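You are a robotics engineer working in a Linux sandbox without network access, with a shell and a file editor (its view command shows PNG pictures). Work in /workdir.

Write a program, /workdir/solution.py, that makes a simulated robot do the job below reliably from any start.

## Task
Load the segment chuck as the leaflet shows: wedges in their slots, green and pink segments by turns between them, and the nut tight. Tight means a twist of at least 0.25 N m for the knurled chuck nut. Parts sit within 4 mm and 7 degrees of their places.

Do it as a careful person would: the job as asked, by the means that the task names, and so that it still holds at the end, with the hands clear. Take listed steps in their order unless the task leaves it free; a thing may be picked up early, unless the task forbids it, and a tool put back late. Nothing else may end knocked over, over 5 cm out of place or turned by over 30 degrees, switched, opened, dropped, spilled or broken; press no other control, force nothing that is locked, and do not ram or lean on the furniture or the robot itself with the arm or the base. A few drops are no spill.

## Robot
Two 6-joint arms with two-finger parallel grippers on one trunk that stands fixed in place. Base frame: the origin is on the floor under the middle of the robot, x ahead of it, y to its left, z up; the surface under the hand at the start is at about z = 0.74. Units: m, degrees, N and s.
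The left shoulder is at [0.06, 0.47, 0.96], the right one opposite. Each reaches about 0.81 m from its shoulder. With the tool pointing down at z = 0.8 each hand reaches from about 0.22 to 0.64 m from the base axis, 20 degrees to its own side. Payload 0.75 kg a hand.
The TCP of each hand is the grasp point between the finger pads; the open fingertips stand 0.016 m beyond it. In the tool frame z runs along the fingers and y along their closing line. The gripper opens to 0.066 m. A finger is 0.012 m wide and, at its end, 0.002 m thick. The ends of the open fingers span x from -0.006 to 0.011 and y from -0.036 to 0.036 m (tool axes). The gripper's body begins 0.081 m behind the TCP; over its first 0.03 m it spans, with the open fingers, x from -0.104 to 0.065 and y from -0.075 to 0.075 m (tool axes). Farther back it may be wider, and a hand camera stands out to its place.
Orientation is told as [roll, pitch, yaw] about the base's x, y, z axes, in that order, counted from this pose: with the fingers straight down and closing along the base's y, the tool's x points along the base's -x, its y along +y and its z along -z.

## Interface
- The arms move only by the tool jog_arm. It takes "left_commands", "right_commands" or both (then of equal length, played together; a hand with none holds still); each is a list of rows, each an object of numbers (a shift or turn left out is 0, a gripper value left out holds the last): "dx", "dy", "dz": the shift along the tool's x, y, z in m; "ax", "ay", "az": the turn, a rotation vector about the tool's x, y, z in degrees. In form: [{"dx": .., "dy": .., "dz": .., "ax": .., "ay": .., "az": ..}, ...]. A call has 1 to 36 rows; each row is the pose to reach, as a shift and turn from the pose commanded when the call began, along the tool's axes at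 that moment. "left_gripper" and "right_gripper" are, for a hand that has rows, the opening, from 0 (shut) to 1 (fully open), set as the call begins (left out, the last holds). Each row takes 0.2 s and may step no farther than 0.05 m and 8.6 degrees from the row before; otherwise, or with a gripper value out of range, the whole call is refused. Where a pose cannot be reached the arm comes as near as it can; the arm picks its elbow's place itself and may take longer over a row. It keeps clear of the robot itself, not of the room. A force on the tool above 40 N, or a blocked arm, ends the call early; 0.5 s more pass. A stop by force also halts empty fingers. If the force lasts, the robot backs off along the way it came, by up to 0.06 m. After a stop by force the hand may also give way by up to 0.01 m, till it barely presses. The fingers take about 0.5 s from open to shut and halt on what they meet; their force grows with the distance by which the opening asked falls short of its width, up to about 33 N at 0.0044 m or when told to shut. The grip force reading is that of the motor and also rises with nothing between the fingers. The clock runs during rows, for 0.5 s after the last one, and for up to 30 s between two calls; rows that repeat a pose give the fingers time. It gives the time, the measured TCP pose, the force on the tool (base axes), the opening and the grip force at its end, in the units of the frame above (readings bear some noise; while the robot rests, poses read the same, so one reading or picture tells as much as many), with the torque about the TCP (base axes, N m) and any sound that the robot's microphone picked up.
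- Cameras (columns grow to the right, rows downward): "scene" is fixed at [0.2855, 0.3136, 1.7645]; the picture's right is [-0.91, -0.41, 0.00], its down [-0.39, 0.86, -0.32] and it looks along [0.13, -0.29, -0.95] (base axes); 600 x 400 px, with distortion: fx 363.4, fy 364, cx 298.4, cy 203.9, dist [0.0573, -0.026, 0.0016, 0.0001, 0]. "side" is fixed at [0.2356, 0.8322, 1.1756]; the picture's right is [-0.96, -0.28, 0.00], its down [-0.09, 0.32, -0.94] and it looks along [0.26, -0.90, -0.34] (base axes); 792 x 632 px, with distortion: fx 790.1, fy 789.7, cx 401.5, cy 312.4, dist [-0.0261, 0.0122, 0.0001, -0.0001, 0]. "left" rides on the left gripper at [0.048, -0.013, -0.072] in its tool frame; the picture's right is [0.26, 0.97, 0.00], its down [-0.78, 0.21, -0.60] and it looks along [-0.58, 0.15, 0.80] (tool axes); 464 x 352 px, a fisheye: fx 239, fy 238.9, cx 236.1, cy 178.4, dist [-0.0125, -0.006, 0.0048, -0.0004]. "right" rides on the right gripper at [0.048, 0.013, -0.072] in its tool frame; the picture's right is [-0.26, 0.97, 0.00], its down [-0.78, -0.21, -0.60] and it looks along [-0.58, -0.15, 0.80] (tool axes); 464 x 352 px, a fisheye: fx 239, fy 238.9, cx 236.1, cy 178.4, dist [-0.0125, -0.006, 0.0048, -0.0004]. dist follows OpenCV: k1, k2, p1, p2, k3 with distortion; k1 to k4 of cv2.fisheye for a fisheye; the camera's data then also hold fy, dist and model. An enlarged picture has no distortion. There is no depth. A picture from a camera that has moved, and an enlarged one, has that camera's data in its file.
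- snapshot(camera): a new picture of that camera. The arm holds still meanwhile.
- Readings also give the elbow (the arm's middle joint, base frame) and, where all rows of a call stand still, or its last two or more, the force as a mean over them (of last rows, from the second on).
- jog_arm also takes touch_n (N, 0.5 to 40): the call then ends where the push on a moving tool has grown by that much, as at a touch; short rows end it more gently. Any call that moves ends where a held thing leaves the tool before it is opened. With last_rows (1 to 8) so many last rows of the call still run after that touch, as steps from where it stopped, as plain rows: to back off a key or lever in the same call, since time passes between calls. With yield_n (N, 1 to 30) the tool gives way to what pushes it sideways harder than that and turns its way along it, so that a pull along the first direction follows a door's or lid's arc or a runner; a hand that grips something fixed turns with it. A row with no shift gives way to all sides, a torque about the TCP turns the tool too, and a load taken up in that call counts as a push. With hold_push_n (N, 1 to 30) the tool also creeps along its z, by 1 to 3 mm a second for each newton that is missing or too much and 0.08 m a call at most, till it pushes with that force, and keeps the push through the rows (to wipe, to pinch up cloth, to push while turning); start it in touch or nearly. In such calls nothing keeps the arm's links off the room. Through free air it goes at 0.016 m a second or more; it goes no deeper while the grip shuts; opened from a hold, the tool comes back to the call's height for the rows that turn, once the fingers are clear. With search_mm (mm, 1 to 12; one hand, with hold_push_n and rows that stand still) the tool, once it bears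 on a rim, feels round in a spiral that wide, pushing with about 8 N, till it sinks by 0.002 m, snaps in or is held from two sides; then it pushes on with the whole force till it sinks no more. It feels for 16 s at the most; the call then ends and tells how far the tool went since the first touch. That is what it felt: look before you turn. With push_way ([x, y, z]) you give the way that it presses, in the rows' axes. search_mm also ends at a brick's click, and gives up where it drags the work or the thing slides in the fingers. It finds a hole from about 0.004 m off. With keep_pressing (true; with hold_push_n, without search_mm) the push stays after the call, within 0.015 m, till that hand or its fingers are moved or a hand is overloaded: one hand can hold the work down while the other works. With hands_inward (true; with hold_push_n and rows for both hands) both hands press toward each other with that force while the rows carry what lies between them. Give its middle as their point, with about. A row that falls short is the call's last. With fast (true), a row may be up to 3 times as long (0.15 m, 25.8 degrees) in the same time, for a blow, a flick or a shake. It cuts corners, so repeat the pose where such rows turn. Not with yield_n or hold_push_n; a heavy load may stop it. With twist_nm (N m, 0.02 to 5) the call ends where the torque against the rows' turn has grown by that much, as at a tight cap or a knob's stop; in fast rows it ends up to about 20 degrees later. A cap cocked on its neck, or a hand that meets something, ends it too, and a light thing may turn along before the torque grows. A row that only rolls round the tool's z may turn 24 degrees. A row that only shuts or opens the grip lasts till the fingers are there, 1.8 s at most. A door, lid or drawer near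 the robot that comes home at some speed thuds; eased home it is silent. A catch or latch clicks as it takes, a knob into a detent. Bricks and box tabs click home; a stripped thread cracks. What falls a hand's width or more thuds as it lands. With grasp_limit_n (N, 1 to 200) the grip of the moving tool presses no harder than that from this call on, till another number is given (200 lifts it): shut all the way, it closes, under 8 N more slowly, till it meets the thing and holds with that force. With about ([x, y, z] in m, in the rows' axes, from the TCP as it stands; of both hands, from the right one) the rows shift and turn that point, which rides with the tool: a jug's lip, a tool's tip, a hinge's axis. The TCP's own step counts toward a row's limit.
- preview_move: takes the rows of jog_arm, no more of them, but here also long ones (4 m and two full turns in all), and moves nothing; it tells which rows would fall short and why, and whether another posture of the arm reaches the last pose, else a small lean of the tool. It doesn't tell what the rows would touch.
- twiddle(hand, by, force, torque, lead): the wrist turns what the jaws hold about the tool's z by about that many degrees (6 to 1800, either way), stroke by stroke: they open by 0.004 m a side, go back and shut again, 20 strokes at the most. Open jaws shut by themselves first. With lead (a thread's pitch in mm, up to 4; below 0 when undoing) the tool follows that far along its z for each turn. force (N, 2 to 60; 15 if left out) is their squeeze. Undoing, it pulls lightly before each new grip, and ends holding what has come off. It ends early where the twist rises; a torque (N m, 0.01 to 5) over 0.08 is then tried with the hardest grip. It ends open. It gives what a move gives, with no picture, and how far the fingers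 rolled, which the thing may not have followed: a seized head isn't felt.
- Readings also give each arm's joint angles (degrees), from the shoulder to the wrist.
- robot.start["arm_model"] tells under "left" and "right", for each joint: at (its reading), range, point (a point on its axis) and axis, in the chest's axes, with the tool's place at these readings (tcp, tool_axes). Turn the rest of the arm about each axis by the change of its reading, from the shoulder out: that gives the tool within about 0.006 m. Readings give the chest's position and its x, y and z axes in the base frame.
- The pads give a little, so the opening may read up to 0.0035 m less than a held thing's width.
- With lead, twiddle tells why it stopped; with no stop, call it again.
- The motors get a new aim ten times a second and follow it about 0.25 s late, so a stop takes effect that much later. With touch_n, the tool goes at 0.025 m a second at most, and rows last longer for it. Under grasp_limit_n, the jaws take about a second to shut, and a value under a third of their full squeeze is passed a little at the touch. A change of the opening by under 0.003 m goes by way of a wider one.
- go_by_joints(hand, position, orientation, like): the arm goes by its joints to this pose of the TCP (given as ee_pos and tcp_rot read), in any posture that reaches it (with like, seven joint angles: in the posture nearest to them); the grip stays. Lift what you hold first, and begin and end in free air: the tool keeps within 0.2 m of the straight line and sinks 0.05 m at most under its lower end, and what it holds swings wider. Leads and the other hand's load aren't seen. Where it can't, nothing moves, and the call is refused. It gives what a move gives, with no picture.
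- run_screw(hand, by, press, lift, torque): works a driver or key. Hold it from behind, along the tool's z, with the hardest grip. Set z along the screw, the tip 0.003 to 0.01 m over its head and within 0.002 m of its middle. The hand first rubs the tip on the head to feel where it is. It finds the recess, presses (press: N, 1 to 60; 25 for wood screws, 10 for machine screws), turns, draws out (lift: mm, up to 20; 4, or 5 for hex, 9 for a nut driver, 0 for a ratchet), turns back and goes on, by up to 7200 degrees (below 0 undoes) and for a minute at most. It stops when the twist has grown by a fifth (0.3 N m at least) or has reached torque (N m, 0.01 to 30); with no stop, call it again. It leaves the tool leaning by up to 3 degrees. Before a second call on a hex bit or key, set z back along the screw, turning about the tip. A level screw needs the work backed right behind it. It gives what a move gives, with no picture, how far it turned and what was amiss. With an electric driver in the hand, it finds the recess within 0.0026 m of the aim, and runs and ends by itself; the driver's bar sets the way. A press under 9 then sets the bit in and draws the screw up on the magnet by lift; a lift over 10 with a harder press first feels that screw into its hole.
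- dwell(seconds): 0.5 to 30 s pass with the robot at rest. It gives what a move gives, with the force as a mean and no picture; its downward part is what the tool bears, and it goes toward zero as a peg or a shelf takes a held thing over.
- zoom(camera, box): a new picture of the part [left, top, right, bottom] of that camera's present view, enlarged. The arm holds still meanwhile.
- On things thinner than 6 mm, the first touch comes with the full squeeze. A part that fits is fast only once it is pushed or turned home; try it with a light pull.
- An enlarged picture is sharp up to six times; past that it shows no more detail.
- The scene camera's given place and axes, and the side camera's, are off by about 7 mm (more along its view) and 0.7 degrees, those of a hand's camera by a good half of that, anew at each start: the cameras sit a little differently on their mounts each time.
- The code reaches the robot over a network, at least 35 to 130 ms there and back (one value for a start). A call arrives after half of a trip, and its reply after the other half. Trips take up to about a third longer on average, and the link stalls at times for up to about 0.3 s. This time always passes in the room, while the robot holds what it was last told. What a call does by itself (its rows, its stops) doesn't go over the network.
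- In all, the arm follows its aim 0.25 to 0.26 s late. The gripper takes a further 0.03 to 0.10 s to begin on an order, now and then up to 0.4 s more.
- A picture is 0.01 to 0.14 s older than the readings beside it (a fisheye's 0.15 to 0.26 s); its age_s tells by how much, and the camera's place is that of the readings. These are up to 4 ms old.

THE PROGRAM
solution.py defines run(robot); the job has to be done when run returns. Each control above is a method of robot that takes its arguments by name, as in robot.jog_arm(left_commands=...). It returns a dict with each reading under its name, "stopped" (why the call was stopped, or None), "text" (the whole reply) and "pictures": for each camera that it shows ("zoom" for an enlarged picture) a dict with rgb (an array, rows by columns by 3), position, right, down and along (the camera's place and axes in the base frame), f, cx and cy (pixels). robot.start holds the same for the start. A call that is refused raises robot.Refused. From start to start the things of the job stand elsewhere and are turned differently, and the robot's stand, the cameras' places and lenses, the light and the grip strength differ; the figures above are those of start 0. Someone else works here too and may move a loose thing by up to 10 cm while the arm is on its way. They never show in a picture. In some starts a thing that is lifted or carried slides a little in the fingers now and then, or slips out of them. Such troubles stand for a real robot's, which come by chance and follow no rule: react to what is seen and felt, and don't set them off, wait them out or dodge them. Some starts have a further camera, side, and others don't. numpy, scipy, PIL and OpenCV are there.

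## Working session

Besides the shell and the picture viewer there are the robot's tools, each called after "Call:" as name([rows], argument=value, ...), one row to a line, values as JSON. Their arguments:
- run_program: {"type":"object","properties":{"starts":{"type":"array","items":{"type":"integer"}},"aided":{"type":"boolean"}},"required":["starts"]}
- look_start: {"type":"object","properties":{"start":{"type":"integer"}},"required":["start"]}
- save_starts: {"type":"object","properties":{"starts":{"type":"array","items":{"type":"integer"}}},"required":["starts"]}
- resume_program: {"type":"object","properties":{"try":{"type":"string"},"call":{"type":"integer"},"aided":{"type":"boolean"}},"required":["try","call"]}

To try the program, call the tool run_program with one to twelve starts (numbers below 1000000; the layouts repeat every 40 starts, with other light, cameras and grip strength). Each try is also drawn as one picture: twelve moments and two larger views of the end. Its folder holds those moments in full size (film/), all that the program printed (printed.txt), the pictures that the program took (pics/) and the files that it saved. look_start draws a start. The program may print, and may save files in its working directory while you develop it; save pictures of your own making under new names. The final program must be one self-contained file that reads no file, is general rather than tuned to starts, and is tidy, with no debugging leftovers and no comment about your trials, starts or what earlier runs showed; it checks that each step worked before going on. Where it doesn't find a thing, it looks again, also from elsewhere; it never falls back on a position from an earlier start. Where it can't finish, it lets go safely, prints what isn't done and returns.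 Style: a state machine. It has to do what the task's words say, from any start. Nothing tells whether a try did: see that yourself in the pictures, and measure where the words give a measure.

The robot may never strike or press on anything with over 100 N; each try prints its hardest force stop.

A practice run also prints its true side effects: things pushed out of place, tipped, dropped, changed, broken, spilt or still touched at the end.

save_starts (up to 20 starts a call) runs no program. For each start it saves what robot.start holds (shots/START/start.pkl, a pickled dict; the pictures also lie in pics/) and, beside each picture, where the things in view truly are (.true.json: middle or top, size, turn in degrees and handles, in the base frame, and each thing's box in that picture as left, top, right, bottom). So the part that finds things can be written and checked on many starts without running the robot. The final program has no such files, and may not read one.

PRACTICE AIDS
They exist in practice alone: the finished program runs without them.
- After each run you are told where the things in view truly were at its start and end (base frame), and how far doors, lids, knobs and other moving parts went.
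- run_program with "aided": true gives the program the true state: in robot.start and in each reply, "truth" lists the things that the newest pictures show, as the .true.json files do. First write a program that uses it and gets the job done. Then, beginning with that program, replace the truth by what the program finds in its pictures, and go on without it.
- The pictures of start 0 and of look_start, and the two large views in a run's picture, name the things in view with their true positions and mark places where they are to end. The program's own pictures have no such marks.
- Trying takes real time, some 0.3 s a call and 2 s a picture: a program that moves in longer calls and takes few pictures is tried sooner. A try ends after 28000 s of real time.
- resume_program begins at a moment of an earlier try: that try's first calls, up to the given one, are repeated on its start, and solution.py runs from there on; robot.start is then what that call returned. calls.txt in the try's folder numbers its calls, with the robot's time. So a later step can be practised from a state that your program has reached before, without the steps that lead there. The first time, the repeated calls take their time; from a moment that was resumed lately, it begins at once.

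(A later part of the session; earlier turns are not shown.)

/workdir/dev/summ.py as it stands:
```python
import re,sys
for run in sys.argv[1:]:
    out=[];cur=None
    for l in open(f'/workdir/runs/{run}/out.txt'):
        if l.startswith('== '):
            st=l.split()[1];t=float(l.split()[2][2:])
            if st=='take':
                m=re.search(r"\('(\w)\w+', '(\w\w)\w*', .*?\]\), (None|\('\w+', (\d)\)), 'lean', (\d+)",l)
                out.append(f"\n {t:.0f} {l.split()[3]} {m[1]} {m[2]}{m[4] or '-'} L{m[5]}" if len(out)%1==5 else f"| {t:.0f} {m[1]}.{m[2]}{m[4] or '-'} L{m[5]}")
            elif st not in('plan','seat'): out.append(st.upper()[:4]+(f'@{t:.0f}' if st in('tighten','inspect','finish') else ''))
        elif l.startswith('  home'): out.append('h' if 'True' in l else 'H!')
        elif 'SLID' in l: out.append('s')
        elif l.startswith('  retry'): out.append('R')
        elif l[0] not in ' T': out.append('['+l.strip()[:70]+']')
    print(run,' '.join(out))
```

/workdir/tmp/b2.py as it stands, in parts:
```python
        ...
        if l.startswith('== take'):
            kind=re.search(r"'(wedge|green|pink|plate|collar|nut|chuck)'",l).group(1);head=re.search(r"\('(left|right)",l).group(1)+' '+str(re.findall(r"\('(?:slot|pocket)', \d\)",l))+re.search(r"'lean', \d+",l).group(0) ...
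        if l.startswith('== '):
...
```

```bash
cd /workdir && for r in 40 63 53; do echo "== $r"; awk '/== take.*chuck/{f=1} /== survey/{f=0} f' runs/011_start$r/out.txt | grep -v look | awk '/== take/{print} /== drag/{g=1} /== take/{g=0} g' | cut -c1-200 | head -42; done
```

```text
== 40
== take t=63.6 c37 ('right', 'chuck', array([ 0.51, -0.07]), None, 'lean', 16, 'w', 0.008, 'cost', np.float64(2.0))
== drag t=79.4 c45 
    mv c46 6r to [421.7 -43.   38.7] err [21.6 -9.5  0.3] dq [ 2.6 -1.3  2.5 -0.7 -1.6  2.8] eq [-2.07  0.67 -1.31 -0.98 -0.14 -0.03] F [20.8, 3.6, -12.6] g 9.4
    mv c47 6r to [401.9 -36.9  39. ] err [ 2.1 -3.6  0.5] dq [ 2.1 -0.7  1.3  1.   0.1  0.1] eq [-0.35 -0.36  0.59 -0.19 -0.32 -0.02] F [20.9, 2.7, -11.1] g 8.7
    mv c48 6r to [384.4 -28.6  39.3] err [ 3.6 -3.5  0.9] dq [ 2.6 -0.5  1.2 -0.5 -0.9  2.6] eq [-0.53 -0.12 -0.02  0.01  0.36  0.17] F [17.6, -1.5, -7.2] g 8.7
  !! call 49 stopped in row 5 (right hand): the arm was blocked; the commanded pose is now the measured one []
the right arm stopped in row 5 (right hand): the arm was blocked; the commanded pose is now the measured one
== recover t=86.1 c49 
== take t=93.7 c52 ('right', 'chuck', array([ 0.47, -0.06]), None, 'lean', 16, 'w', 0.008, 'cost', np.float64(2.0))
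== drag t=105.4 c60 
    mv c61 6r to [380.4 -28.5  40.2] err [ 21.1 -10.6   0.3] dq [ 2.7 -0.7  1.3 -0.9 -0.9  3.3] eq [-2.23  0.18 -0.3  -0.82 -0.6  -0.72] F [16.6, -1.0, -7.9] g 9.4
    mv c62 6r to [356.5 -16.9  40.6] err [-2.5  0.8  0.7] dq [ 2.3 -0.2  0.3  0.8  0.6  0.8] eq [ 0.39 -0.28  0.42 -0.45 -0.34  1.11] F [17.3, 0.1, -9.3] g 8.9
    mv c63 6r to [342.4  -9.9  40.4] err [ 7.2 -4.   0.5] dq [ 2.7 -0.2  0.6 -0.7 -0.4  2.7] eq [-0.82  0.1  -0.38 -0.27  0.55  0.24] F [16.1, -2.0, -7.3] g 8.9
  !! call 64 stopped in row 5 (right hand): the arm was blocked; the commanded pose is now the measured one []
the right arm stopped in row 5 (right hand): the arm was blocked; the commanded pose is now the measured one
== recover t=112.1 c64 
== take t=119.5 c67 ('left', 'chuck', array([ 0.43, -0.05]), None, 'lean', 8, 'w', 0.008, 'cost', np.float64(1.9))
== drag t=132.3 c75 
    mv c76 6r to [346.3  27.8  37.8] err [ 6.9 -2.2  0.2] dq [-1.  -4.2  8.3 -0.3 -4.2 -0.3] eq [ 0.39  0.47 -0.97  0.25 -0.34  0.18] F [15.5, -14.8, -9.7] g 9.1
    mv c77 6r to [328.4  41.5  37.7] err [3.3 2.6 0.1] dq [-1.1 -3.1  6.2 -0.6 -2.3 -0.4] eq [ 0.45 -0.57  1.15 -0.09 -1.46  0.05] F [16.9, -14.4, -11.0] g 9.1
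    mv c78 6r to [310.9  52.   38.1] err [4.9 1.2 0.5] dq [-1.5 -2.7  5.3 -0.3 -1.8 -0.5] eq [ 0.49  0.17 -0.47  0.28  0.29 -0.65] F [15.8, -11.4, -12.9] g 8.7
    mv c79 6r to [290.8  64.8  37.9] err [2.1 3.2 0.3] dq [-1.5 -2.9  5.9 -0.7 -3.1  0.2] eq [ 0.48 -0.1   0.12 -0.11  0.38  0.21] F [17.4, -11.4, -10.9] g 8.7
    mv c80 5r to [284.1  69.   38.2] err [4.4 1.7 0.5] dq [-1.1 -1.3  2.6 -0.1 -1.7 -0.5] eq [ 0.56  0.03 -0.2   0.1   0.18  0.22] F [18.0, -11.3, -11.0] g 8.8
    mv c83 7r to [283.7  70.3  66. ] err [-0.8  1.9 -2.1] dq [ 0.  -3.5 -0.6  0.6  4.1 -0.9] eq [ 0.   -0.07  0.62  0.05 -0.55  0.54] F [1.4, 0.6, -2.1] g 26.2
== 63
== take t=32.4 c21 ('right', 'chuck', array([ 0.55, -0.06]), None, 'lean', 16, 'w', 0.008, 'cost', np.float64(2.0))
== drag t=42.3 c27 
    mv c28 6r to [446.9 -50.7  39.5] err [17.3 -7.7  0.5] dq [ 2.2 -2.4  4.8 -0.1 -2.8  1.8] eq [-1.66  0.35 -0.61 -0.24 -1.02 -0.79] F [21.8, 6.4, -11.6] g 9.9
    mv c29 6r to [421.  -42.6  39.8] err [-3.5 -1.   0.8] dq [ 2.2 -0.8  1.6  0.2  0.4  1.3] eq [ 0.2  -0.59  0.97  0.01 -0.29  0.02] F [18.5, 3.3, -10.3] g 9.2
    mv c30 6r to [405.  -39.4  40.2] err [ 6.9 -4.4  1.2] dq [ 2.5 -1.7  3.6 -0.3 -2.5  2.4] eq [-0.81  0.22 -0.79 -0.32  0.96  0.11] F [18.2, 1.1, -7.8] g 9.2
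    mv c31 6r to [385.3 -33.8  40.5] err [ 3.  -2.7  1.4] dq [ 2.5 -1.4  3.2  0.1 -2.4  1.5] eq [-0.35 -0.29  0.26 -0.27 -0.13  0.82] F [16.6, -0.6, -6.5] g 9.2
    mv c32 6r to [363.7 -26.7  40.9] err [ 1.2 -0.6  1.9] dq [ 2.5 -1.1  2.5 -0.2 -1.6  1.4] eq [-0.18 -0.32  0.27  0.22 -0.23 -0.44] F [17.4, -1.8, -5.6] g 9.2
    mv c33 6r to [344.1 -21.   41.1] err [ 3.6 -0.4  2. ] dq [ 2.7 -1.   2.4 -0.8 -1.5  3.1] eq [-0.25 -0.15 -0.13 -0.38 -0.12  0.36] F [17.6, -2.7, -5.3] g 9.1
    mv c34 6r to [324.4 -16.2  41.5] err [ 3.7 -0.6  2.4] dq [ 2.6 -0.9  2.2 -0.3 -1.3  2.3] eq [-0.37 -0.27  0.05  0.04 -0.25 -0.48] F [19.4, -0.7, -2.6] g 9.1
    mv c37 7r to [323.7 -17.6  68. ] err [-1.8 -1.4 -3.1] dq [-0.  -3.3 -0.5 -0.8  3.8  1. ] eq [-0.02  0.09  0.51  0.48 -0.34 -0.85] F [-0.1, 0.6, -2.5] g 25.6
== take t=66.1 c39 ('left', 'chuck', array([ 0.42, -0.04]), None, 'lean', 8, 'w', 0.008, 'cost', np.float64(1.8))
== drag t=78.1 c46 
    mv c47 6r to [322.3  21.1  38.1] err [ 9.4 -2.8  0.2] dq [-1.5 -3.6  7.1 -0.3 -3.7 -0.9] eq [ 0.54  0.44 -0.88  0.47 -0.91 -0.19] F [17.2, -15.1, -7.2] g 9.1
    mv c48 6r to [304.4  31.5  38.4] err [4.6 2.1 0.5] dq [-1.5 -2.4  4.7 -0.7 -1.1 -0.4] eq [ 0.46 -0.19  0.26  0.29 -0.44 -0.49] F [17.3, -12.6, -3.6] g 8.6
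    mv c49 6r to [286.7  39.9  38.7] err [5.8 2.3 0.8] dq [-1.9 -2.4  4.9 -0.5 -2.3 -0.5] eq [ 0.68 -0.07 -0.05  0.17 -0.02 -0.  ] F [18.3, -12.3, -5.6] g 8.6
    mv c50 6r to [267.6  46.3  39.1] err [2.8 1.9 1.1] dq [-2.  -2.   4.2 -0.4 -2.2 -0.9] eq [ 0.33 -0.15  0.    0.29  0.26 -0.2 ] F [16.8, -9.0, -2.7] g 8.9
    mv c53 7r to [269.7  44.7  68.6] err [ 0.7 -1.2 -0.6] dq [ 0.  -3.4 -0.6  0.5  4.  -0.8] eq [-0.01  0.11 -0.06 -0.01 -0.38 -0.2 ] F [0.9, -0.8, -2.7] g 26.1
== 53
== take t=31.8 c21 ('right', 'chuck', array([0.43, 0.  ]), None, 'lean', 16, 'w', 0.008, 'cost', np.float64(1.6))
== drag t=44.7 c29 
    mv c30 6r to [331.8 -11.6  37.6] err [15.8 -3.6  0.5] dq [ 2.4 -2.1  4.2 -0.1 -2.5  2. ] eq [-1.43  0.18 -0.34 -0.67 -1.   -0.33] F [18.8, 8.7, -9.9] g 9.7
    mv c31 6r to [312.2 -11.4  37.6] err [ 4.4 -3.4  0.6] dq [ 2.3 -0.8  1.6  0.6  0.3  1.1] eq [-0.53 -0.2   0.23 -0.31 -0.01  0.69] F [17.7, 7.4, -11.5] g 9.1
    mv c32 6r to [292.8 -11.1  37.6] err [ 4.6 -3.1  0.5] dq [ 2.6 -1.3  2.7  0.1 -1.8  1.3] eq [-0.54 -0.06 -0.09 -0.45  0.41  0.55] F [17.5, 3.9, -7.9] g 9.1
    mv c33 6r to [273.1 -10.1  37.5] err [ 4.3 -2.1  0.5] dq [ 2.7 -1.3  2.7  0.1 -2.1  1.6] eq [-0.55 -0.14  0.18  0.08 -0.17 -0.01] F [18.8, 3.6, -7.1] g 9.1
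    mv c34 5r to [263.7  -9.6  37.8] err [ 3.8 -1.6  0.8] dq [ 1.5 -0.4  0.9 -0.3 -0.5  1. ] eq [-0.5  -0.14  0.1   0.15 -0.05 -0.1 ] F [18.7, 0.8, -7.5] g 9.1
    mv c37 7r to [264.9 -12.7  66.6] err [ 0.5 -1.7 -1.2] dq [-0.  -3.6 -0.5 -1.1  4.   1.4] eq [-0.01 -0.11  0.49 -0.4  -0.52  0.1 ] F [-0.4, 0.4, -2.3] g 26.3
```

```bash
cd /workdir && python3 dev/summ.py 011_start40 011_start41 011_start53 011_start63; awk '/== take.*green.*pocket., 3/{f=1} f' runs/011_start53/out.txt | sed -E 's/ dq \[[^]]*\]//; s/ eq \[[^]]*\]//; s/ cam (\[[^]]*\]).*/ cam \1/' | cut -c1-170 | head -75
```

```text
011_start40 SURV CALI | 32 l.pi- L0 SET_ s | 64 r.ch- L16 DRAG [the right arm stopped in row 5 (right hand): the arm was blocked; the ] RECO SURV | 94 r.ch- L16 DRAG [the right arm stopped in row 5 (right hand): the arm was blocked; the ] RECO SURV | 120 l.ch- L8 DRAG SURV | 152 r.we5 L0 h | 192 r.we0 L0 h | 223 r.we4 L0 h | 270 r.we1 L16 s h | 314 r.we2 L24 h | 348 r.we3 L24 H! s h | 399 l.gr1 L24 h | 447 l.gr5 L8 s s h | 504 l.gr3 L16 h | 546 l.pi2 L8 h | 586 l.pi4 L16 h | 617 l.pi0 L24 h | 662 l.pl0 L8 h | 696 r.co0 L16 h | 740 r.nu0 L0 TIGH@772
011_start41 SURV CALI | 32 r.ch- L8 DRAG SURV | 60 r.we1 L0 h | 90 r.we0 L8 h | 125 r.we5 L0 h | 160 r.we2 L8 s h | 191 r.we3 L24 h | 228 r.we4 L24 h | 266 l.gr4 L8 h | 308 l.gr2 L16 h | 347 l.gr0 L24 h | 388 l.pi3 L8 h | 430 l.pi5 L8 h | 461 l.pi- L0 SET_ | 496 r.pi1 L24 h | 537 l.pl0 L8 h | 578 r.co0 L16 h | 624 r.nu0 L0 TIGH@652 [the right arm stopped in row 3 (right hand): the force on the tool pas] RECO SURV [the right arm stopped in row 5 (right hand): the force on the tool pas] RECO SURV [the right arm stopped in row 6 (right hand): the force on the tool pas] RECO SURV [the right arm stopped in row 9 (right hand): the force on the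 tool pas]
011_start53 SURV CALI | 32 r.ch- L16 DRAG SURV | 64 r.we1 L0 h | 95 r.we2 L0 h | 126 r.we0 L0 h | 166 r.we3 L16 s h | 195 r.we5 L16 s H! s h | 248 r.we4 L16 h | 278 l.gr5 L8 h | 321 l.gr3 L8 H! s H! s s H! s s s SET_ s | 413 l.gr3 L16 h | 440 l.gr1 L24 h | 482 l.pi4 L8 h | 515 l.pi0 L8 H! H! H! SET_ | 598 l.pi0 L8 h | 629 l.pi- L0 SET_ | 655 r.pi2 L24 h | 696 l.pl0 L8 h | 735 r.co0 L16 s h | 790 r.nu0 L0 TIGH@816
011_start63 SURV CALI | 32 r.ch- L16 DRAG SURV | 66 l.ch- L8 DRAG SURV | 96 r.we0 L0 s s h | 130 r.we5 L0 h | 171 r.we4 L8 s h | 212 r.we1 L16 s h | 247 r.we2 L24 h | 283 r.we3 L24 h | 333 l.gr3 L8 h | 374 l.gr5 L40 s [the left arm fell short] RECO
== take t=320.8 c208 ('left', 'green', array([0.54, 0.19]), ('pocket', 3), 'lean', 8, 'w', np.float64(0.026), 'cost', np.float64(4.9))
    mv c209 18r to [533.2 191.7 135.8] err [-1.2 -1.7  0.3] F [-7.4, 4.6, 0.8] g 43.6
  look 57 c210 l  cam [ 0.8 -1.6  1.3 -0.  -0.1 -0. ]
    mv c211 4r to [537.  193.5 115. ] err [ 2.1 -0.7  0.9] F [0.9, -0.8, 1.3] g 43.6
  look 58 c212 l  cam [ 0.4  0.4 -1.  -0.1 -0.1  0.1]
    mv c213 3r to [534.4 194.9 111.2] err [-0.5  0.1 -2.8] F [6.7, -3.9, -0.2] g 43.6
    mv c214 7r to [534.8 196.2  79.4] err [-0.   1.3 -0. ] F [1.6, -0.6, 1.1] g 43.6
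    mv c215 2r to [534.7 196.1  79.4] err [-0.1  1.3  0. ] F [-4.0, 2.6, 0.8] g 43.6
    mv c216 2r to [535.5 195.6  80.2] err [0.7 0.8 0.8] F [-6.3, 4.3, 0.7] g 43.6
    mv c218 6r to [533.  195.2  97. ] err [-2.   0.7 -5.3] F [0.2, -0.5, -5.0] g 25.6 foot 16.8
== seat t=335.6 c218 
    mv c220 36r to [437.3  20.7 148.1] err [-0.4 -0.1 -0.6] F [-5.2, 5.6, -2.4] g 25.6 foot 67.9
  look 59 c221 l load 0.81 [ 0.4  1.3  2.7 -0.1 -0.8  1.1] cam [ 0.5  0.3  0.9 -0.1  0.1 -0. ]
    mv c222 5r to [439.8  20.4 135.4] err [0.7 0.3 1.9] F [-0.1, -0.9, -1.0] g 25.6 foot 57.9
  look 60 c223 l load 0.83 [-0.   0.1  0.1  0.  -0.  -0. ] cam [ 0.1  0.2 -0.1  0.1 -0.1  0.1]
    mv c224 8r to [435.7  18.5 119.4] err [ 0.3 -0.4 -0. ] F [6.5, -6.6, -2.9] g 25.6 foot 42.0
  look 61 c225 l load 0.83 [-0.4  1.1  0.2  0.7  0.3  0.3] cam [-0.1  0.4 -0.   0.2  0.1  0.1]
    mv c226 2r to [435.6  19.2 118.5] err [ 0.1  0.4 -0.5] F [5.7, -6.3, -4.1] g 25.6 foot 41.2
    mv c227 1r to [435.4  18.9 117.9] err [-0.   0.2  0.1] F [6.3, -6.9, -3.0] g 25.6 foot 40.6
    mv c228 4r to [434.7  19.4 107.8] err [-0.8  0.7 -1. ] F [-1.1, 0.8, -1.8] g 25.6 foot 30.5
    mv c229 4r to [435.6  18.7 100.7] err [0.1 0.  0.6] F [-0.8, 1.6, -1.4] g 25.6 foot 23.4
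    mv c230 4r to [435.7  17.8  96.6] err [ 0.1 -0.9  7. ] F [-1.1, 4.2, 6.4] g 25.6 foot 19.3
  home False [-0.1 -1.3  3.  -0.3  0.   0. ]
    mv c231 7r to [434.7  18.3 136.7] err [-0.9  0.4 -0.6] F [-0.3, 0.1, -5.1] g 25.6 foot 59.4
  look 62 c232 l load 0.84 [-0.5  2.1  0.3  1.5  0.4  0.4] cam [-0.8 -1.7  0.7  0.2  0.2  0.1]
    mv c233 3r to [440.5  19.5 133.6] err [ 1.1 -0.1  0.4] F [5.4, -7.0, -3.0] g 25.6 foot 56.5
  look 63 c234 l load 0.82 [ 0.7 -2.5 -0.5 -1.5 -0.5 -0.9] SLID cam [ 0.4  1.3 -1.   0.  -0.1 -0.1]
    mv c235 3r to [438.   20.  131.7] err [-1.1 -0.  -1.8] F [-4.2, 4.9, -2.8] g 25.6 foot 54.2
  look 64 c236 l load 0.82 [ 0.   0.   0.1 -0.  -0.   0. ] cam [-0.2  0.4  0.3 -0.3  0.1  0.1]
    mv c237 7r to [436.5  17.4 124. ] err [ 1.1 -1.3  4.6] F [5.5, -6.1, -2.1] g 25.6 foot 46.6
  look 65 c238 l load 0.79 [-0.1  0.2  0.   0.2  0.   0.1] cam [-0.   0.3  0.1  0.1  0.   0. ]
    mv c239 3r to [435.2  18.8 118.2] err [-0.2  0.  -1.2] F [5.1, -5.9, -3.7] g 25.6 foot 40.8
    mv c240 4r to [434.9  18.5 107.4] err [-0.5 -0.3 -1.5] F [0.5, -0.4, -1.8] g 25.6 foot 30.0
    mv c241 4r to [434.3  20.2  97.6] err [-1.2  1.4 -2.6] F [-2.6, 3.9, -1.6] g 25.6 foot 20.2
    mv c242 4r to [435.3  19.1  96.7] err [ 1.  -1.1  7. ] F [-0.4, 0.1, 9.9] g 25.6 foot 19.3
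  home False [-0.1  0.1  3.  -0.2  0.1  0.1]
    mv c243 7r to [434.5  19.9 135.3] err [-0.7  0.7 -2. ] F [1.2, 0.0, -4.7] g 25.6 foot 57.9
  look 66 c244 l load 0.83 [-0.9  2.6  0.7  1.5  0.5  1.1] SLID cam [-0.3  0.1  0.   0.   0.1  0.1]
    mv c245 3r to [440.4  20.1 134.4] err [ 0.5 -0.2  1.6] F [5.2, -5.0, -2.6] g 25.6 foot 57.6
  look 67 c246 l load 0.80 [ 0.9 -2.6 -0.8 -1.4 -0.5 -1.2] SLID cam [-0.1  0.8 -0.3  0.1  0.1  0. ]
    mv c247 3r to [439.2  21.  132. ] err [-0.1  0.1 -1.5] F [-5.2, 6.1, -3.7] g 25.6 foot 54.4
  look 68 c248 l load 0.82 [-0.  -0.   0.1 -0.   0.   0. ] cam [ 0.1  0.  -0.6 -0.2 -0.1  0.3]
    mv c249 7r to [436.   19.3 120.4] err [ 0.5 -0.7  1. ] F [6.1, -6.0, -3.9] g 25.6 foot 42.9
  look 69 c250 l load 0.81 [-0.3  1.4  0.3  0.9  0.1  0.5] cam [-0.1 -0.3  0.7  0.2  0.  -0.1]
    mv c251 2r to [435.1  19.7 119. ] err [-0.6 -0.1  0.2] F [5.3, -6.4, -3.3] g 25.6 foot 41.8
    mv c252 4r to [435.3  18.8 115. ] err [-0.3 -1.   6.3] F [-5.3, 5.8, 5.6] g 25.6 foot 37.7
    mv c253 6r to [435.1  18.9 135.8] err [-0.2  0.1 -1.4] F [0.5, -0.8, -4.7] g 25.6 foot 58.6
  look 70 c254 l load 0.79 [ 0.2 -1.2 -0.1 -0.7 -0.1 -0.2] cam [-0.2  0.1  0.3  0.   0.1 -0. ]
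    mv c255 3r to [439.8  20.5 133. ] err [-0.1  1.  -0.4] F [-5.6, 5.3, -2.3] g 25.6 foot 55.6
  look 71 c256 l load 0.82 [ 0.1 -0.3 -0.1 -0.1 -0.  -0.2] cam [ 0.   0.5 -0.7 -0.  -0.  -0.1]
    mv c257 7r to [438.4  17.5 125. ] err [ 2.4 -0.9  5.5] F [6.6, -6.6, -1.0] g 25.6 foot 47.5
  look 72 c258 l load 0.82 [-0.  -0.  -0.1  0.   0.  -0.1] cam [-0.2 -0.2  0.5  0.   0.1  0.1]
    mv c259 3r to [436.5  18.3 118.9] err [ 0.6 -0.1 -0.7] F [1.3, -2.0, -0.8] g 25.6 foot 41.3
    mv c260 4r to [434.8  18.  107.8] err [-1.2 -0.4 -1.2] F [0.3, 0.5, -1.3] g 25.6 foot 30.3
    mv c261 4r to [434.8  18.4  98.9] err [-1.1 -0.  -1.4] F [0.1, 0.9, -2.3] g 25.6 foot 21.4
    mv c262 4r to [435.4  17.8  97.2] err [ 0.6 -0.6  7.4] F [-1.7, 3.3, 9.5] g 25.6 foot 19.7
  home False [-0.  -1.3  3.4 -0.1 -0.1  0. ]
    mv c263 7r to [434.   18.7 133.9] err [-1.4  0.8 -3.5] F [-0.3, -0.9, -5.7] g 25.6 foot 56.4
  look 73 c264 l load 0.82 [-0.8  2.8  0.7  1.6  0.5  1. ] SLID cam [-0.1  0.2  0.   0.1  0.   0. ]
    mv c265 3r to [439.   18.5 133.7] err [ 0.4 -1.   0.8] F [4.7, -6.6, -3.2] g 25.6 foot 56.7
  look 74 c266 l load 0.81 [ 0.8 -2.7 -0.6 -1.6 -0.5 -1. ] SLID cam [ 0.   1.1 -0.7  0.1  0.   0. ]
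    mv c267 3r to [436.8  20.3 133.6] err [-1.5  0.3  0.1] F [-5.1, 4.8, -2.7] g 25.6 foot 56.0
  look 75 c268 l load 0.80 [ 0.  -0.1 -0.1 -0.   0.  -0.1] cam [-0.3 -0.7  0.5 -0.   0.1  0.1]
    mv c269 7r to [435.6  18.1 121.4] err [ 1.1 -0.7  1.9] F [5.6, -7.0, -3.5] g 25.6 foot 43.8
  look 76 c270 l load 0.79 [-1.4  3.   0.9  1.6  0.7  1.4] SLID cam [-0.2 -0.1  0.3  0.  -0.  -0.1]
    mv c271 3r to [436.7  19.  119. ] err [1.7 0.8 0.3] F [5.9, -6.5, -3.5] g 25.6 foot 42.2
    mv c272 2r to [434.1  19.  116.5] err [-0.9  0.9 -1.8] F [-4.2, 5.1, -2.4] g 25.6 foot 39.7
    mv c273 2r to [435.7  18.7 116.2] err [0.7 0.6 0.4] F [2.1, -1.1, -2.4] g 25.6 foot 39.4
    mv c274 4r to [435.9  17.9 115.9] err [ 0.9 -0.2  7.6] F [-0.7, 2.4, 5.4] g 25.6 foot 39.1
    mv c275 6r to [436.1  17.7 135.2] err [ 0.2 -0.2 -1.5] F [0.4, -0.8, -5.2] g 25.6 foot 58.4
== set_down t=401.7 c275 
    mv c276 16r to [481.5 148.1 155.2] err [-1.2 -1.5  3.7] F [5.0, -3.5, -3.2] g 25.6 foot 78.4
  look 77 c277 l load 0.79 [ 1.3 -1.8 -0.8 -0.6 -0.7 -1.2] SLID cam [ 0.4 -0.9  0.4  0.2 -0.2 -0.2]
    mv c278 9r to [482.4 149.7  89.9] err [0.3 0.2 0.1] F [-0.3, -0.2, -1.5] g 25.6 foot 12.3
  look 78 c279 l load 0.75 [-0.1 -0.  -0.2  0.   0.1 -0. ] cam [-0.  -0.8  0.2 -0.1  0.1 -0.1]
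```

```bash
cd /workdir && for r in 40 41 53 63; do echo "== $r"; grep -E '^== take|home|seated|truth in' runs/011_start$r/out.txt | awk '/== take/{split($0,a,"\047"); k=a[2]" "a[4]} /home/{printf "%s | %s\n",k,$0} /seated/{print "                       ",$0}' | cut -c1-110 | paste -sd' ' | sed -E 's/ +/ /g; s/ (left|right) /\n\1 /g' ; done
```

```text
== 40
right wedge | home True [-1. -0.6 0.7 0. 0.2 0.1] seated ('slot', 5) [-0.4 -0.5 -0.1 -0.1 -0.4 -0.2]
right wedge | home True [-0.7 0.7 0.3 0.2 0.3 -0.2] seated ('slot', 0) [-0.4 0.8 0.1 -0.2 -0.5 -0. ]
right wedge | home True [ 0.4 0.8 0.6 0.4 -0. 0.1] seated ('slot', 4) [ 0. 0.6 0.4 -0.1 0.6 1.2]
right wedge | home True [-0.3 0.9 -1.8 0.2 0. 0.3] seated ('slot', 1) [ 0.1 -0.3 -0.3 0. -0.1 0.5]
right wedge | home True [-0. 0.4 -0.7 0. -0.4 0.1] seated ('slot', 2) [ 0.4 0.6 -0.3 -0.4 -0. -0.1]
right wedge | home False [ 2.1 -0.2 7.5 0.2 -0.4 0.2]
right wedge | home True [ 1.1 1.3 0. -0. -0. 0.3] seated ('slot', 3) [ 0.9 0.4 -0.1 -0. 0.1 -0.3]
left green | home True [-0.8 -0.8 0.4 -0.1 0.3 0.4] seated ('pocket', 1) [-1.6 0.6 0.8 0. 0.7 0.5]
left green | home True [ 0. 0.8 1.6 -0.2 0. 0.1] seated ('pocket', 5) [-1.9 0.7 1.1 0.7 0.9 0.9]
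left green | home True [-3.9 -0.4 2.3 -0.2 0.9 -0.2] seated ('pocket', 3) [-1.2 0.2 1. 0.2 0.2 0.3]
left pink | home True [-1.1 -0. 1.5 -0.1 0.2 -0.1] seated ('pocket', 2) [-1.4 0.5 0.7 -0.4 0.5 0.2]
left pink | home True [-0.5 0.8 1.9 0.4 0.3 -0.3] seated ('pocket', 4) [-0.4 0.3 0.9 0.1 -0.3 -0.6]
left pink | home True [ 1.4 -0.2 1.2 0. -0.3 0.1] seated ('pocket', 0) [-0.1 0. 0.4 0. -0.7 -0.2]
left plate | home True [-0.7 -0.8 1.6 -0. 0.4 -0.1] seated ('plate', 0) [ 0.5 0.6 0.5 -0.1 -0.5 165. ]
right collar | home True [ 0.6 1.7 0.3 0.5 -0.1 0.1] seated ('collar', 0) [-0.8 0.9 0. 0. 0.3 75. ]
== 41
right wedge | home True [-0.9 0.3 0.1 0.1 0.3 -0. ] seated ('slot', 1) [-0.2 -0.1 -0.2 0.6 0.3 0.1]
right wedge | home True [-0.2 -0.5 0.7 0.2 0.1 0.1] seated ('slot', 0) [ 0.1 0.1 0. 0. -0.1 0.1]
right wedge | home True [-0.7 -1.5 2.5 -0.3 -0. 0. ] seated ('slot', 5) [-0.3 -0.4 0.3 0.2 -0.3 -0.1]
right wedge | home True [-0.3 1.1 2.3 0. -0.2 0.1] seated ('slot', 2) [-0.2 -0.3 0.3 0.1 0.2 0.5]
right wedge | home True [ 0.3 0.4 -1.1 0.1 -0.6 0.1] seated ('slot', 3) [-0.2 -0.7 -0.2 0. 0. -0.2]
right wedge | home True [ 0.5 0.1 -1.3 -0. -0.3 0. ] seated ('slot', 4) [-0. 0.7 -0.2 0.6 -0.1 0.5]
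left green | home True [-1.7 0. 1.8 0.2 0.2 0.1] seated ('pocket', 4) [-1.1 -0.1 0.5 0.2 -0.2 0.1]
left green | home True [ 0.6 -1.8 2.7 -0.2 -0.1 0.2] seated ('pocket', 2) [ 1.9 -0.3 0.5 0.2 -1.3 -0.5]
left green | home True [-1.3 1.5 0.5 0.3 0.3 0. ] seated ('pocket', 0) [-1.1 0.1 0.2 -0.2 0.5 -0. ]
left pink | home True [-0.6 -1.7 2.4 -0.4 -0. -0.1] seated ('pocket', 3) [ 0.1 -0.7 1.3 0.3 -0.4 -0.1]
left pink | home True [-1.1 0.3 0.9 0.3 0.2 0. ] seated ('pocket', 5) [-0.2 0.3 0.7 -0. -0.3 0.6] seated ('pocket', 5) [-0.7 0.3 0.7 0.1 -0.4 0.4]
right pink | home True [-0.4 1.3 1.6 0.3 -0.3 -0.3] seated ('pocket', 1) [-1.3 0.3 0.2 0.2 0.5 -0.2]
left plate | home True [-0.8 -0.2 0.9 0.1 0.3 -0. ] seated ('plate', 0) [ -0.3 0.2 0.3 -0.2 -0.2 -75. ]
right collar | home True [-0. 2.6 1.1 0.3 -0.1 0.2] seated ('collar', 0) [ -1.4 -0.2 -0.1 -0.2 -0.1 105. ]
== 53
right wedge | home True [-1.5 0.1 0.5 0.1 0.4 0.3] seated ('slot', 1) [-0.4 0.4 0. 0. -0.8 0.4]
right wedge | home True [-0.8 0.4 0.9 0.1 0.2 -0. ] seated ('slot', 2) [-0.4 0.2 -0.1 0.2 0.2 0.4]
right wedge | home True [-0.7 -0.4 0.2 -0.1 0.2 -0.1] seated ('slot', 0) [ 0.3 -0.2 -0.2 0.6 -0. -0.4]
right wedge | home True [ 0.1 1.4 -1.2 0.4 -0.4 0.3] seated ('slot', 3) [ 0.1 -0.1 -0.2 -0. -0. 0.1]
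right wedge | home False [ 0.5 -2.2 6.9 -0.1 -0.6 -0.3]
right wedge | home True [ 0.9 0.8 -2.5 0.2 -0.4 -0. ] seated ('slot', 5) [ 0.1 -0.6 -0.2 0. -0. -0.8]
right wedge | home True [ 0.2 -0.1 0.2 -0.2 0.1 -0.2] seated ('slot', 4) [ 0.5 0.2 0.2 0.6 0.4 -0.2]
left green | home True [-1.7 -0.1 1.6 -0.1 0.2 0.1] seated ('pocket', 5) [-2.1 -0.1 0.6 0. 0.5 0.4]
left green | home False [-0.1 -1.3 3. -0.3 0. 0. ]
left green | home False [-0.1 0.1 3. -0.2 0.1 0.1]
left green | home False [-0. -1.3 3.4 -0.1 -0.1 0. ] seated ('pocket', 5) [-2.1 -0.2 0.6 0. 0.5 0.4]
left green | home True [-0.4 -1.2 2.5 -0.3 0.1 -0.2] seated ('pocket', 3) [-1.5 -0.3 1.5 0.2 0.4 0.6]
left green | home True [-0.3 0.3 0.4 0.2 0.1 -0.4] seated ('pocket', 1) [-0.8 -0.4 0.2 -0.1 0.8 0. ]
left pink | home True [ 0. -1.4 1.5 -0.1 0.2 -0.3] seated ('pocket', 4) [ 0.6 -1.1 0.5 -0.4 -0.7 -0.2]
left pink | home False [-0.5 1.6 3. 0.2 0.2 -0.1]
left pink | home False [-0.3 1. 2.9 0.3 0.2 -0. ]
left pink | home False [-1.2 1.8 2.8 0.4 -0.1 0.2] seated ('pocket', 4) [-0.3 -0.6 0.6 -0.4 -0.6 -0.1]
left pink | home True [-0.9 1.9 2.3 0.4 0.2 -0.1] seated ('pocket', 0) [ 0.2 0.5 1.1 -0.5 -0.4 1.1] seated ('pocket', 0) [ 0.2 0.5 1.1 -0.5 -0.4 1.1]
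right pink | home True [-0.6 1.3 0.9 0.1 0. 0. ] seated ('pocket', 2) [-0.2 0.8 0.4 0.3 0. 0.4]
left plate | home True [-1.6 -0.7 1.9 0.2 0.3 -0.2] seated ('plate', 0) [ -0.5 0.8 0.6 -0. -0.4 -90. ]
right collar | home True [-1.2 -0.3 1. -0.2 0.2 -0.1] seated ('collar', 0) [-0.3 -1. 0. -0.4 0.2 45. ]
== 63
right wedge | home True [-1.1 1. 1.6 -0.1 0.1 -0.2] seated ('slot', 0) [-0.5 0.3 -0.1 1. 0.3 0.7]
right wedge | home True [-1.2 0.1 0.3 -0. 0.3 -0. ] seated ('slot', 5) [ 0.2 0.3 -0.1 0.2 -1.1 -0.1]
right wedge | home True [ 0.6 -0.7 -0.6 0.1 -0.2 -0.1] seated ('slot', 4) [ 0.4 -0.1 -0.2 0.1 0.2 0.2]
right wedge | home True [-1.7 -0.1 2. 0.3 -0. 0.1] seated ('slot', 1) [ 0.2 -0.1 0.6 -0.1 -0. -0.2]
right wedge | home True [-0.7 0.6 -1.2 0.4 -0.1 0.2] seated ('slot', 2) [-0.4 0.5 -0.1 -0.1 0. 0.2]
right wedge | home True [ 0.4 -0.6 -2.9 0.2 -0.2 -0.2] seated ('slot', 3) [ 0.8 -0.7 -0.1 0. 0.1 -0.8]
left green | home True [-2. 0.3 1.3 -0.1 0.2 -0. ] seated ('pocket', 3) [-1.5 0.4 0.6 -0. 0. 0.5]
```

```bash
cd /workdir && ls runs/014_start41 runs/014_start41/film runs/014_start41/pics | head -60; grep -rl "truly" runs/014_start41 | head; cat runs/014_start41/printed.txt | head -5
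```

```text
runs/014_start41:
calls.txt
film
film.png
log.pkl
looks
out.txt
pics
printed.txt
solution.py
states

runs/014_start41/film:
00_651s.png
01_689s.png
02_729s.png
03_767s.png
04_808s.png
05_851s.png
06_896s.png
07_944s.png
08_994s.png
09_1048s.png
10_1105s.png
11_1105s.png

runs/014_start41/pics:
442_right.json
442_right.png
448_right.json
448_right.png
455_right.json
455_right.png
461_right.json
461_right.png
468_right.json
468_right.png
475_right.json
475_right.png
478_right.json
478_right.png
481_right.json
481_right.png
486_right.json
486_right.png
493_right.json
493_right.png
497_right.json
497_right.png
506_right.json
506_right.png
509_right.json
509_right.png
516_right.json
516_right.png
520_right.json
520_right.png
528_right.json
528_right.png
532_right.json
runs/014_start41/solution.py
.4 shift [-2.4 -2.6  0.2]
X 2.5 -2 miss [-1.6  0.1 -1.6] grip 20.4 gap 41.4 from 11 to 48 0.24/41.4 0.12/40.7 0.35/40.2 0.42/40.2 0.42/40.5 0.37/41.2 shift [-1.2 -4.1  0.1]
X 0 -2 miss [0.1 0.3 0.4] grip 19.7 gap 40.7 from 11 to 57 0.16/40.3 0.26/40.3 0.41/40.3 0.44/40.3 0.47/40.4 0.40/41.1 shift [-0.2 -0.1 -0.1]
X 4 -5 miss [-0.   0.   2.3] grip 19.2 gap 38.2 from 17 to 54 0.19/37.4 0.34/37.4 0.42/37.4 0.48/38.3 0.41/38.9 0.30/38.9 shift [0.1 0.2 0.6]
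X -3 -2 miss [-0.3  0.9 -0.5] grip 18.6 gap 40.5 from 22 to 50 0.34/40.5 0.39/40.5 0.36/40.5 0.15/39.6 0.32/39.0 0.43/38.2 shift [4.1 6.  0. ]
```

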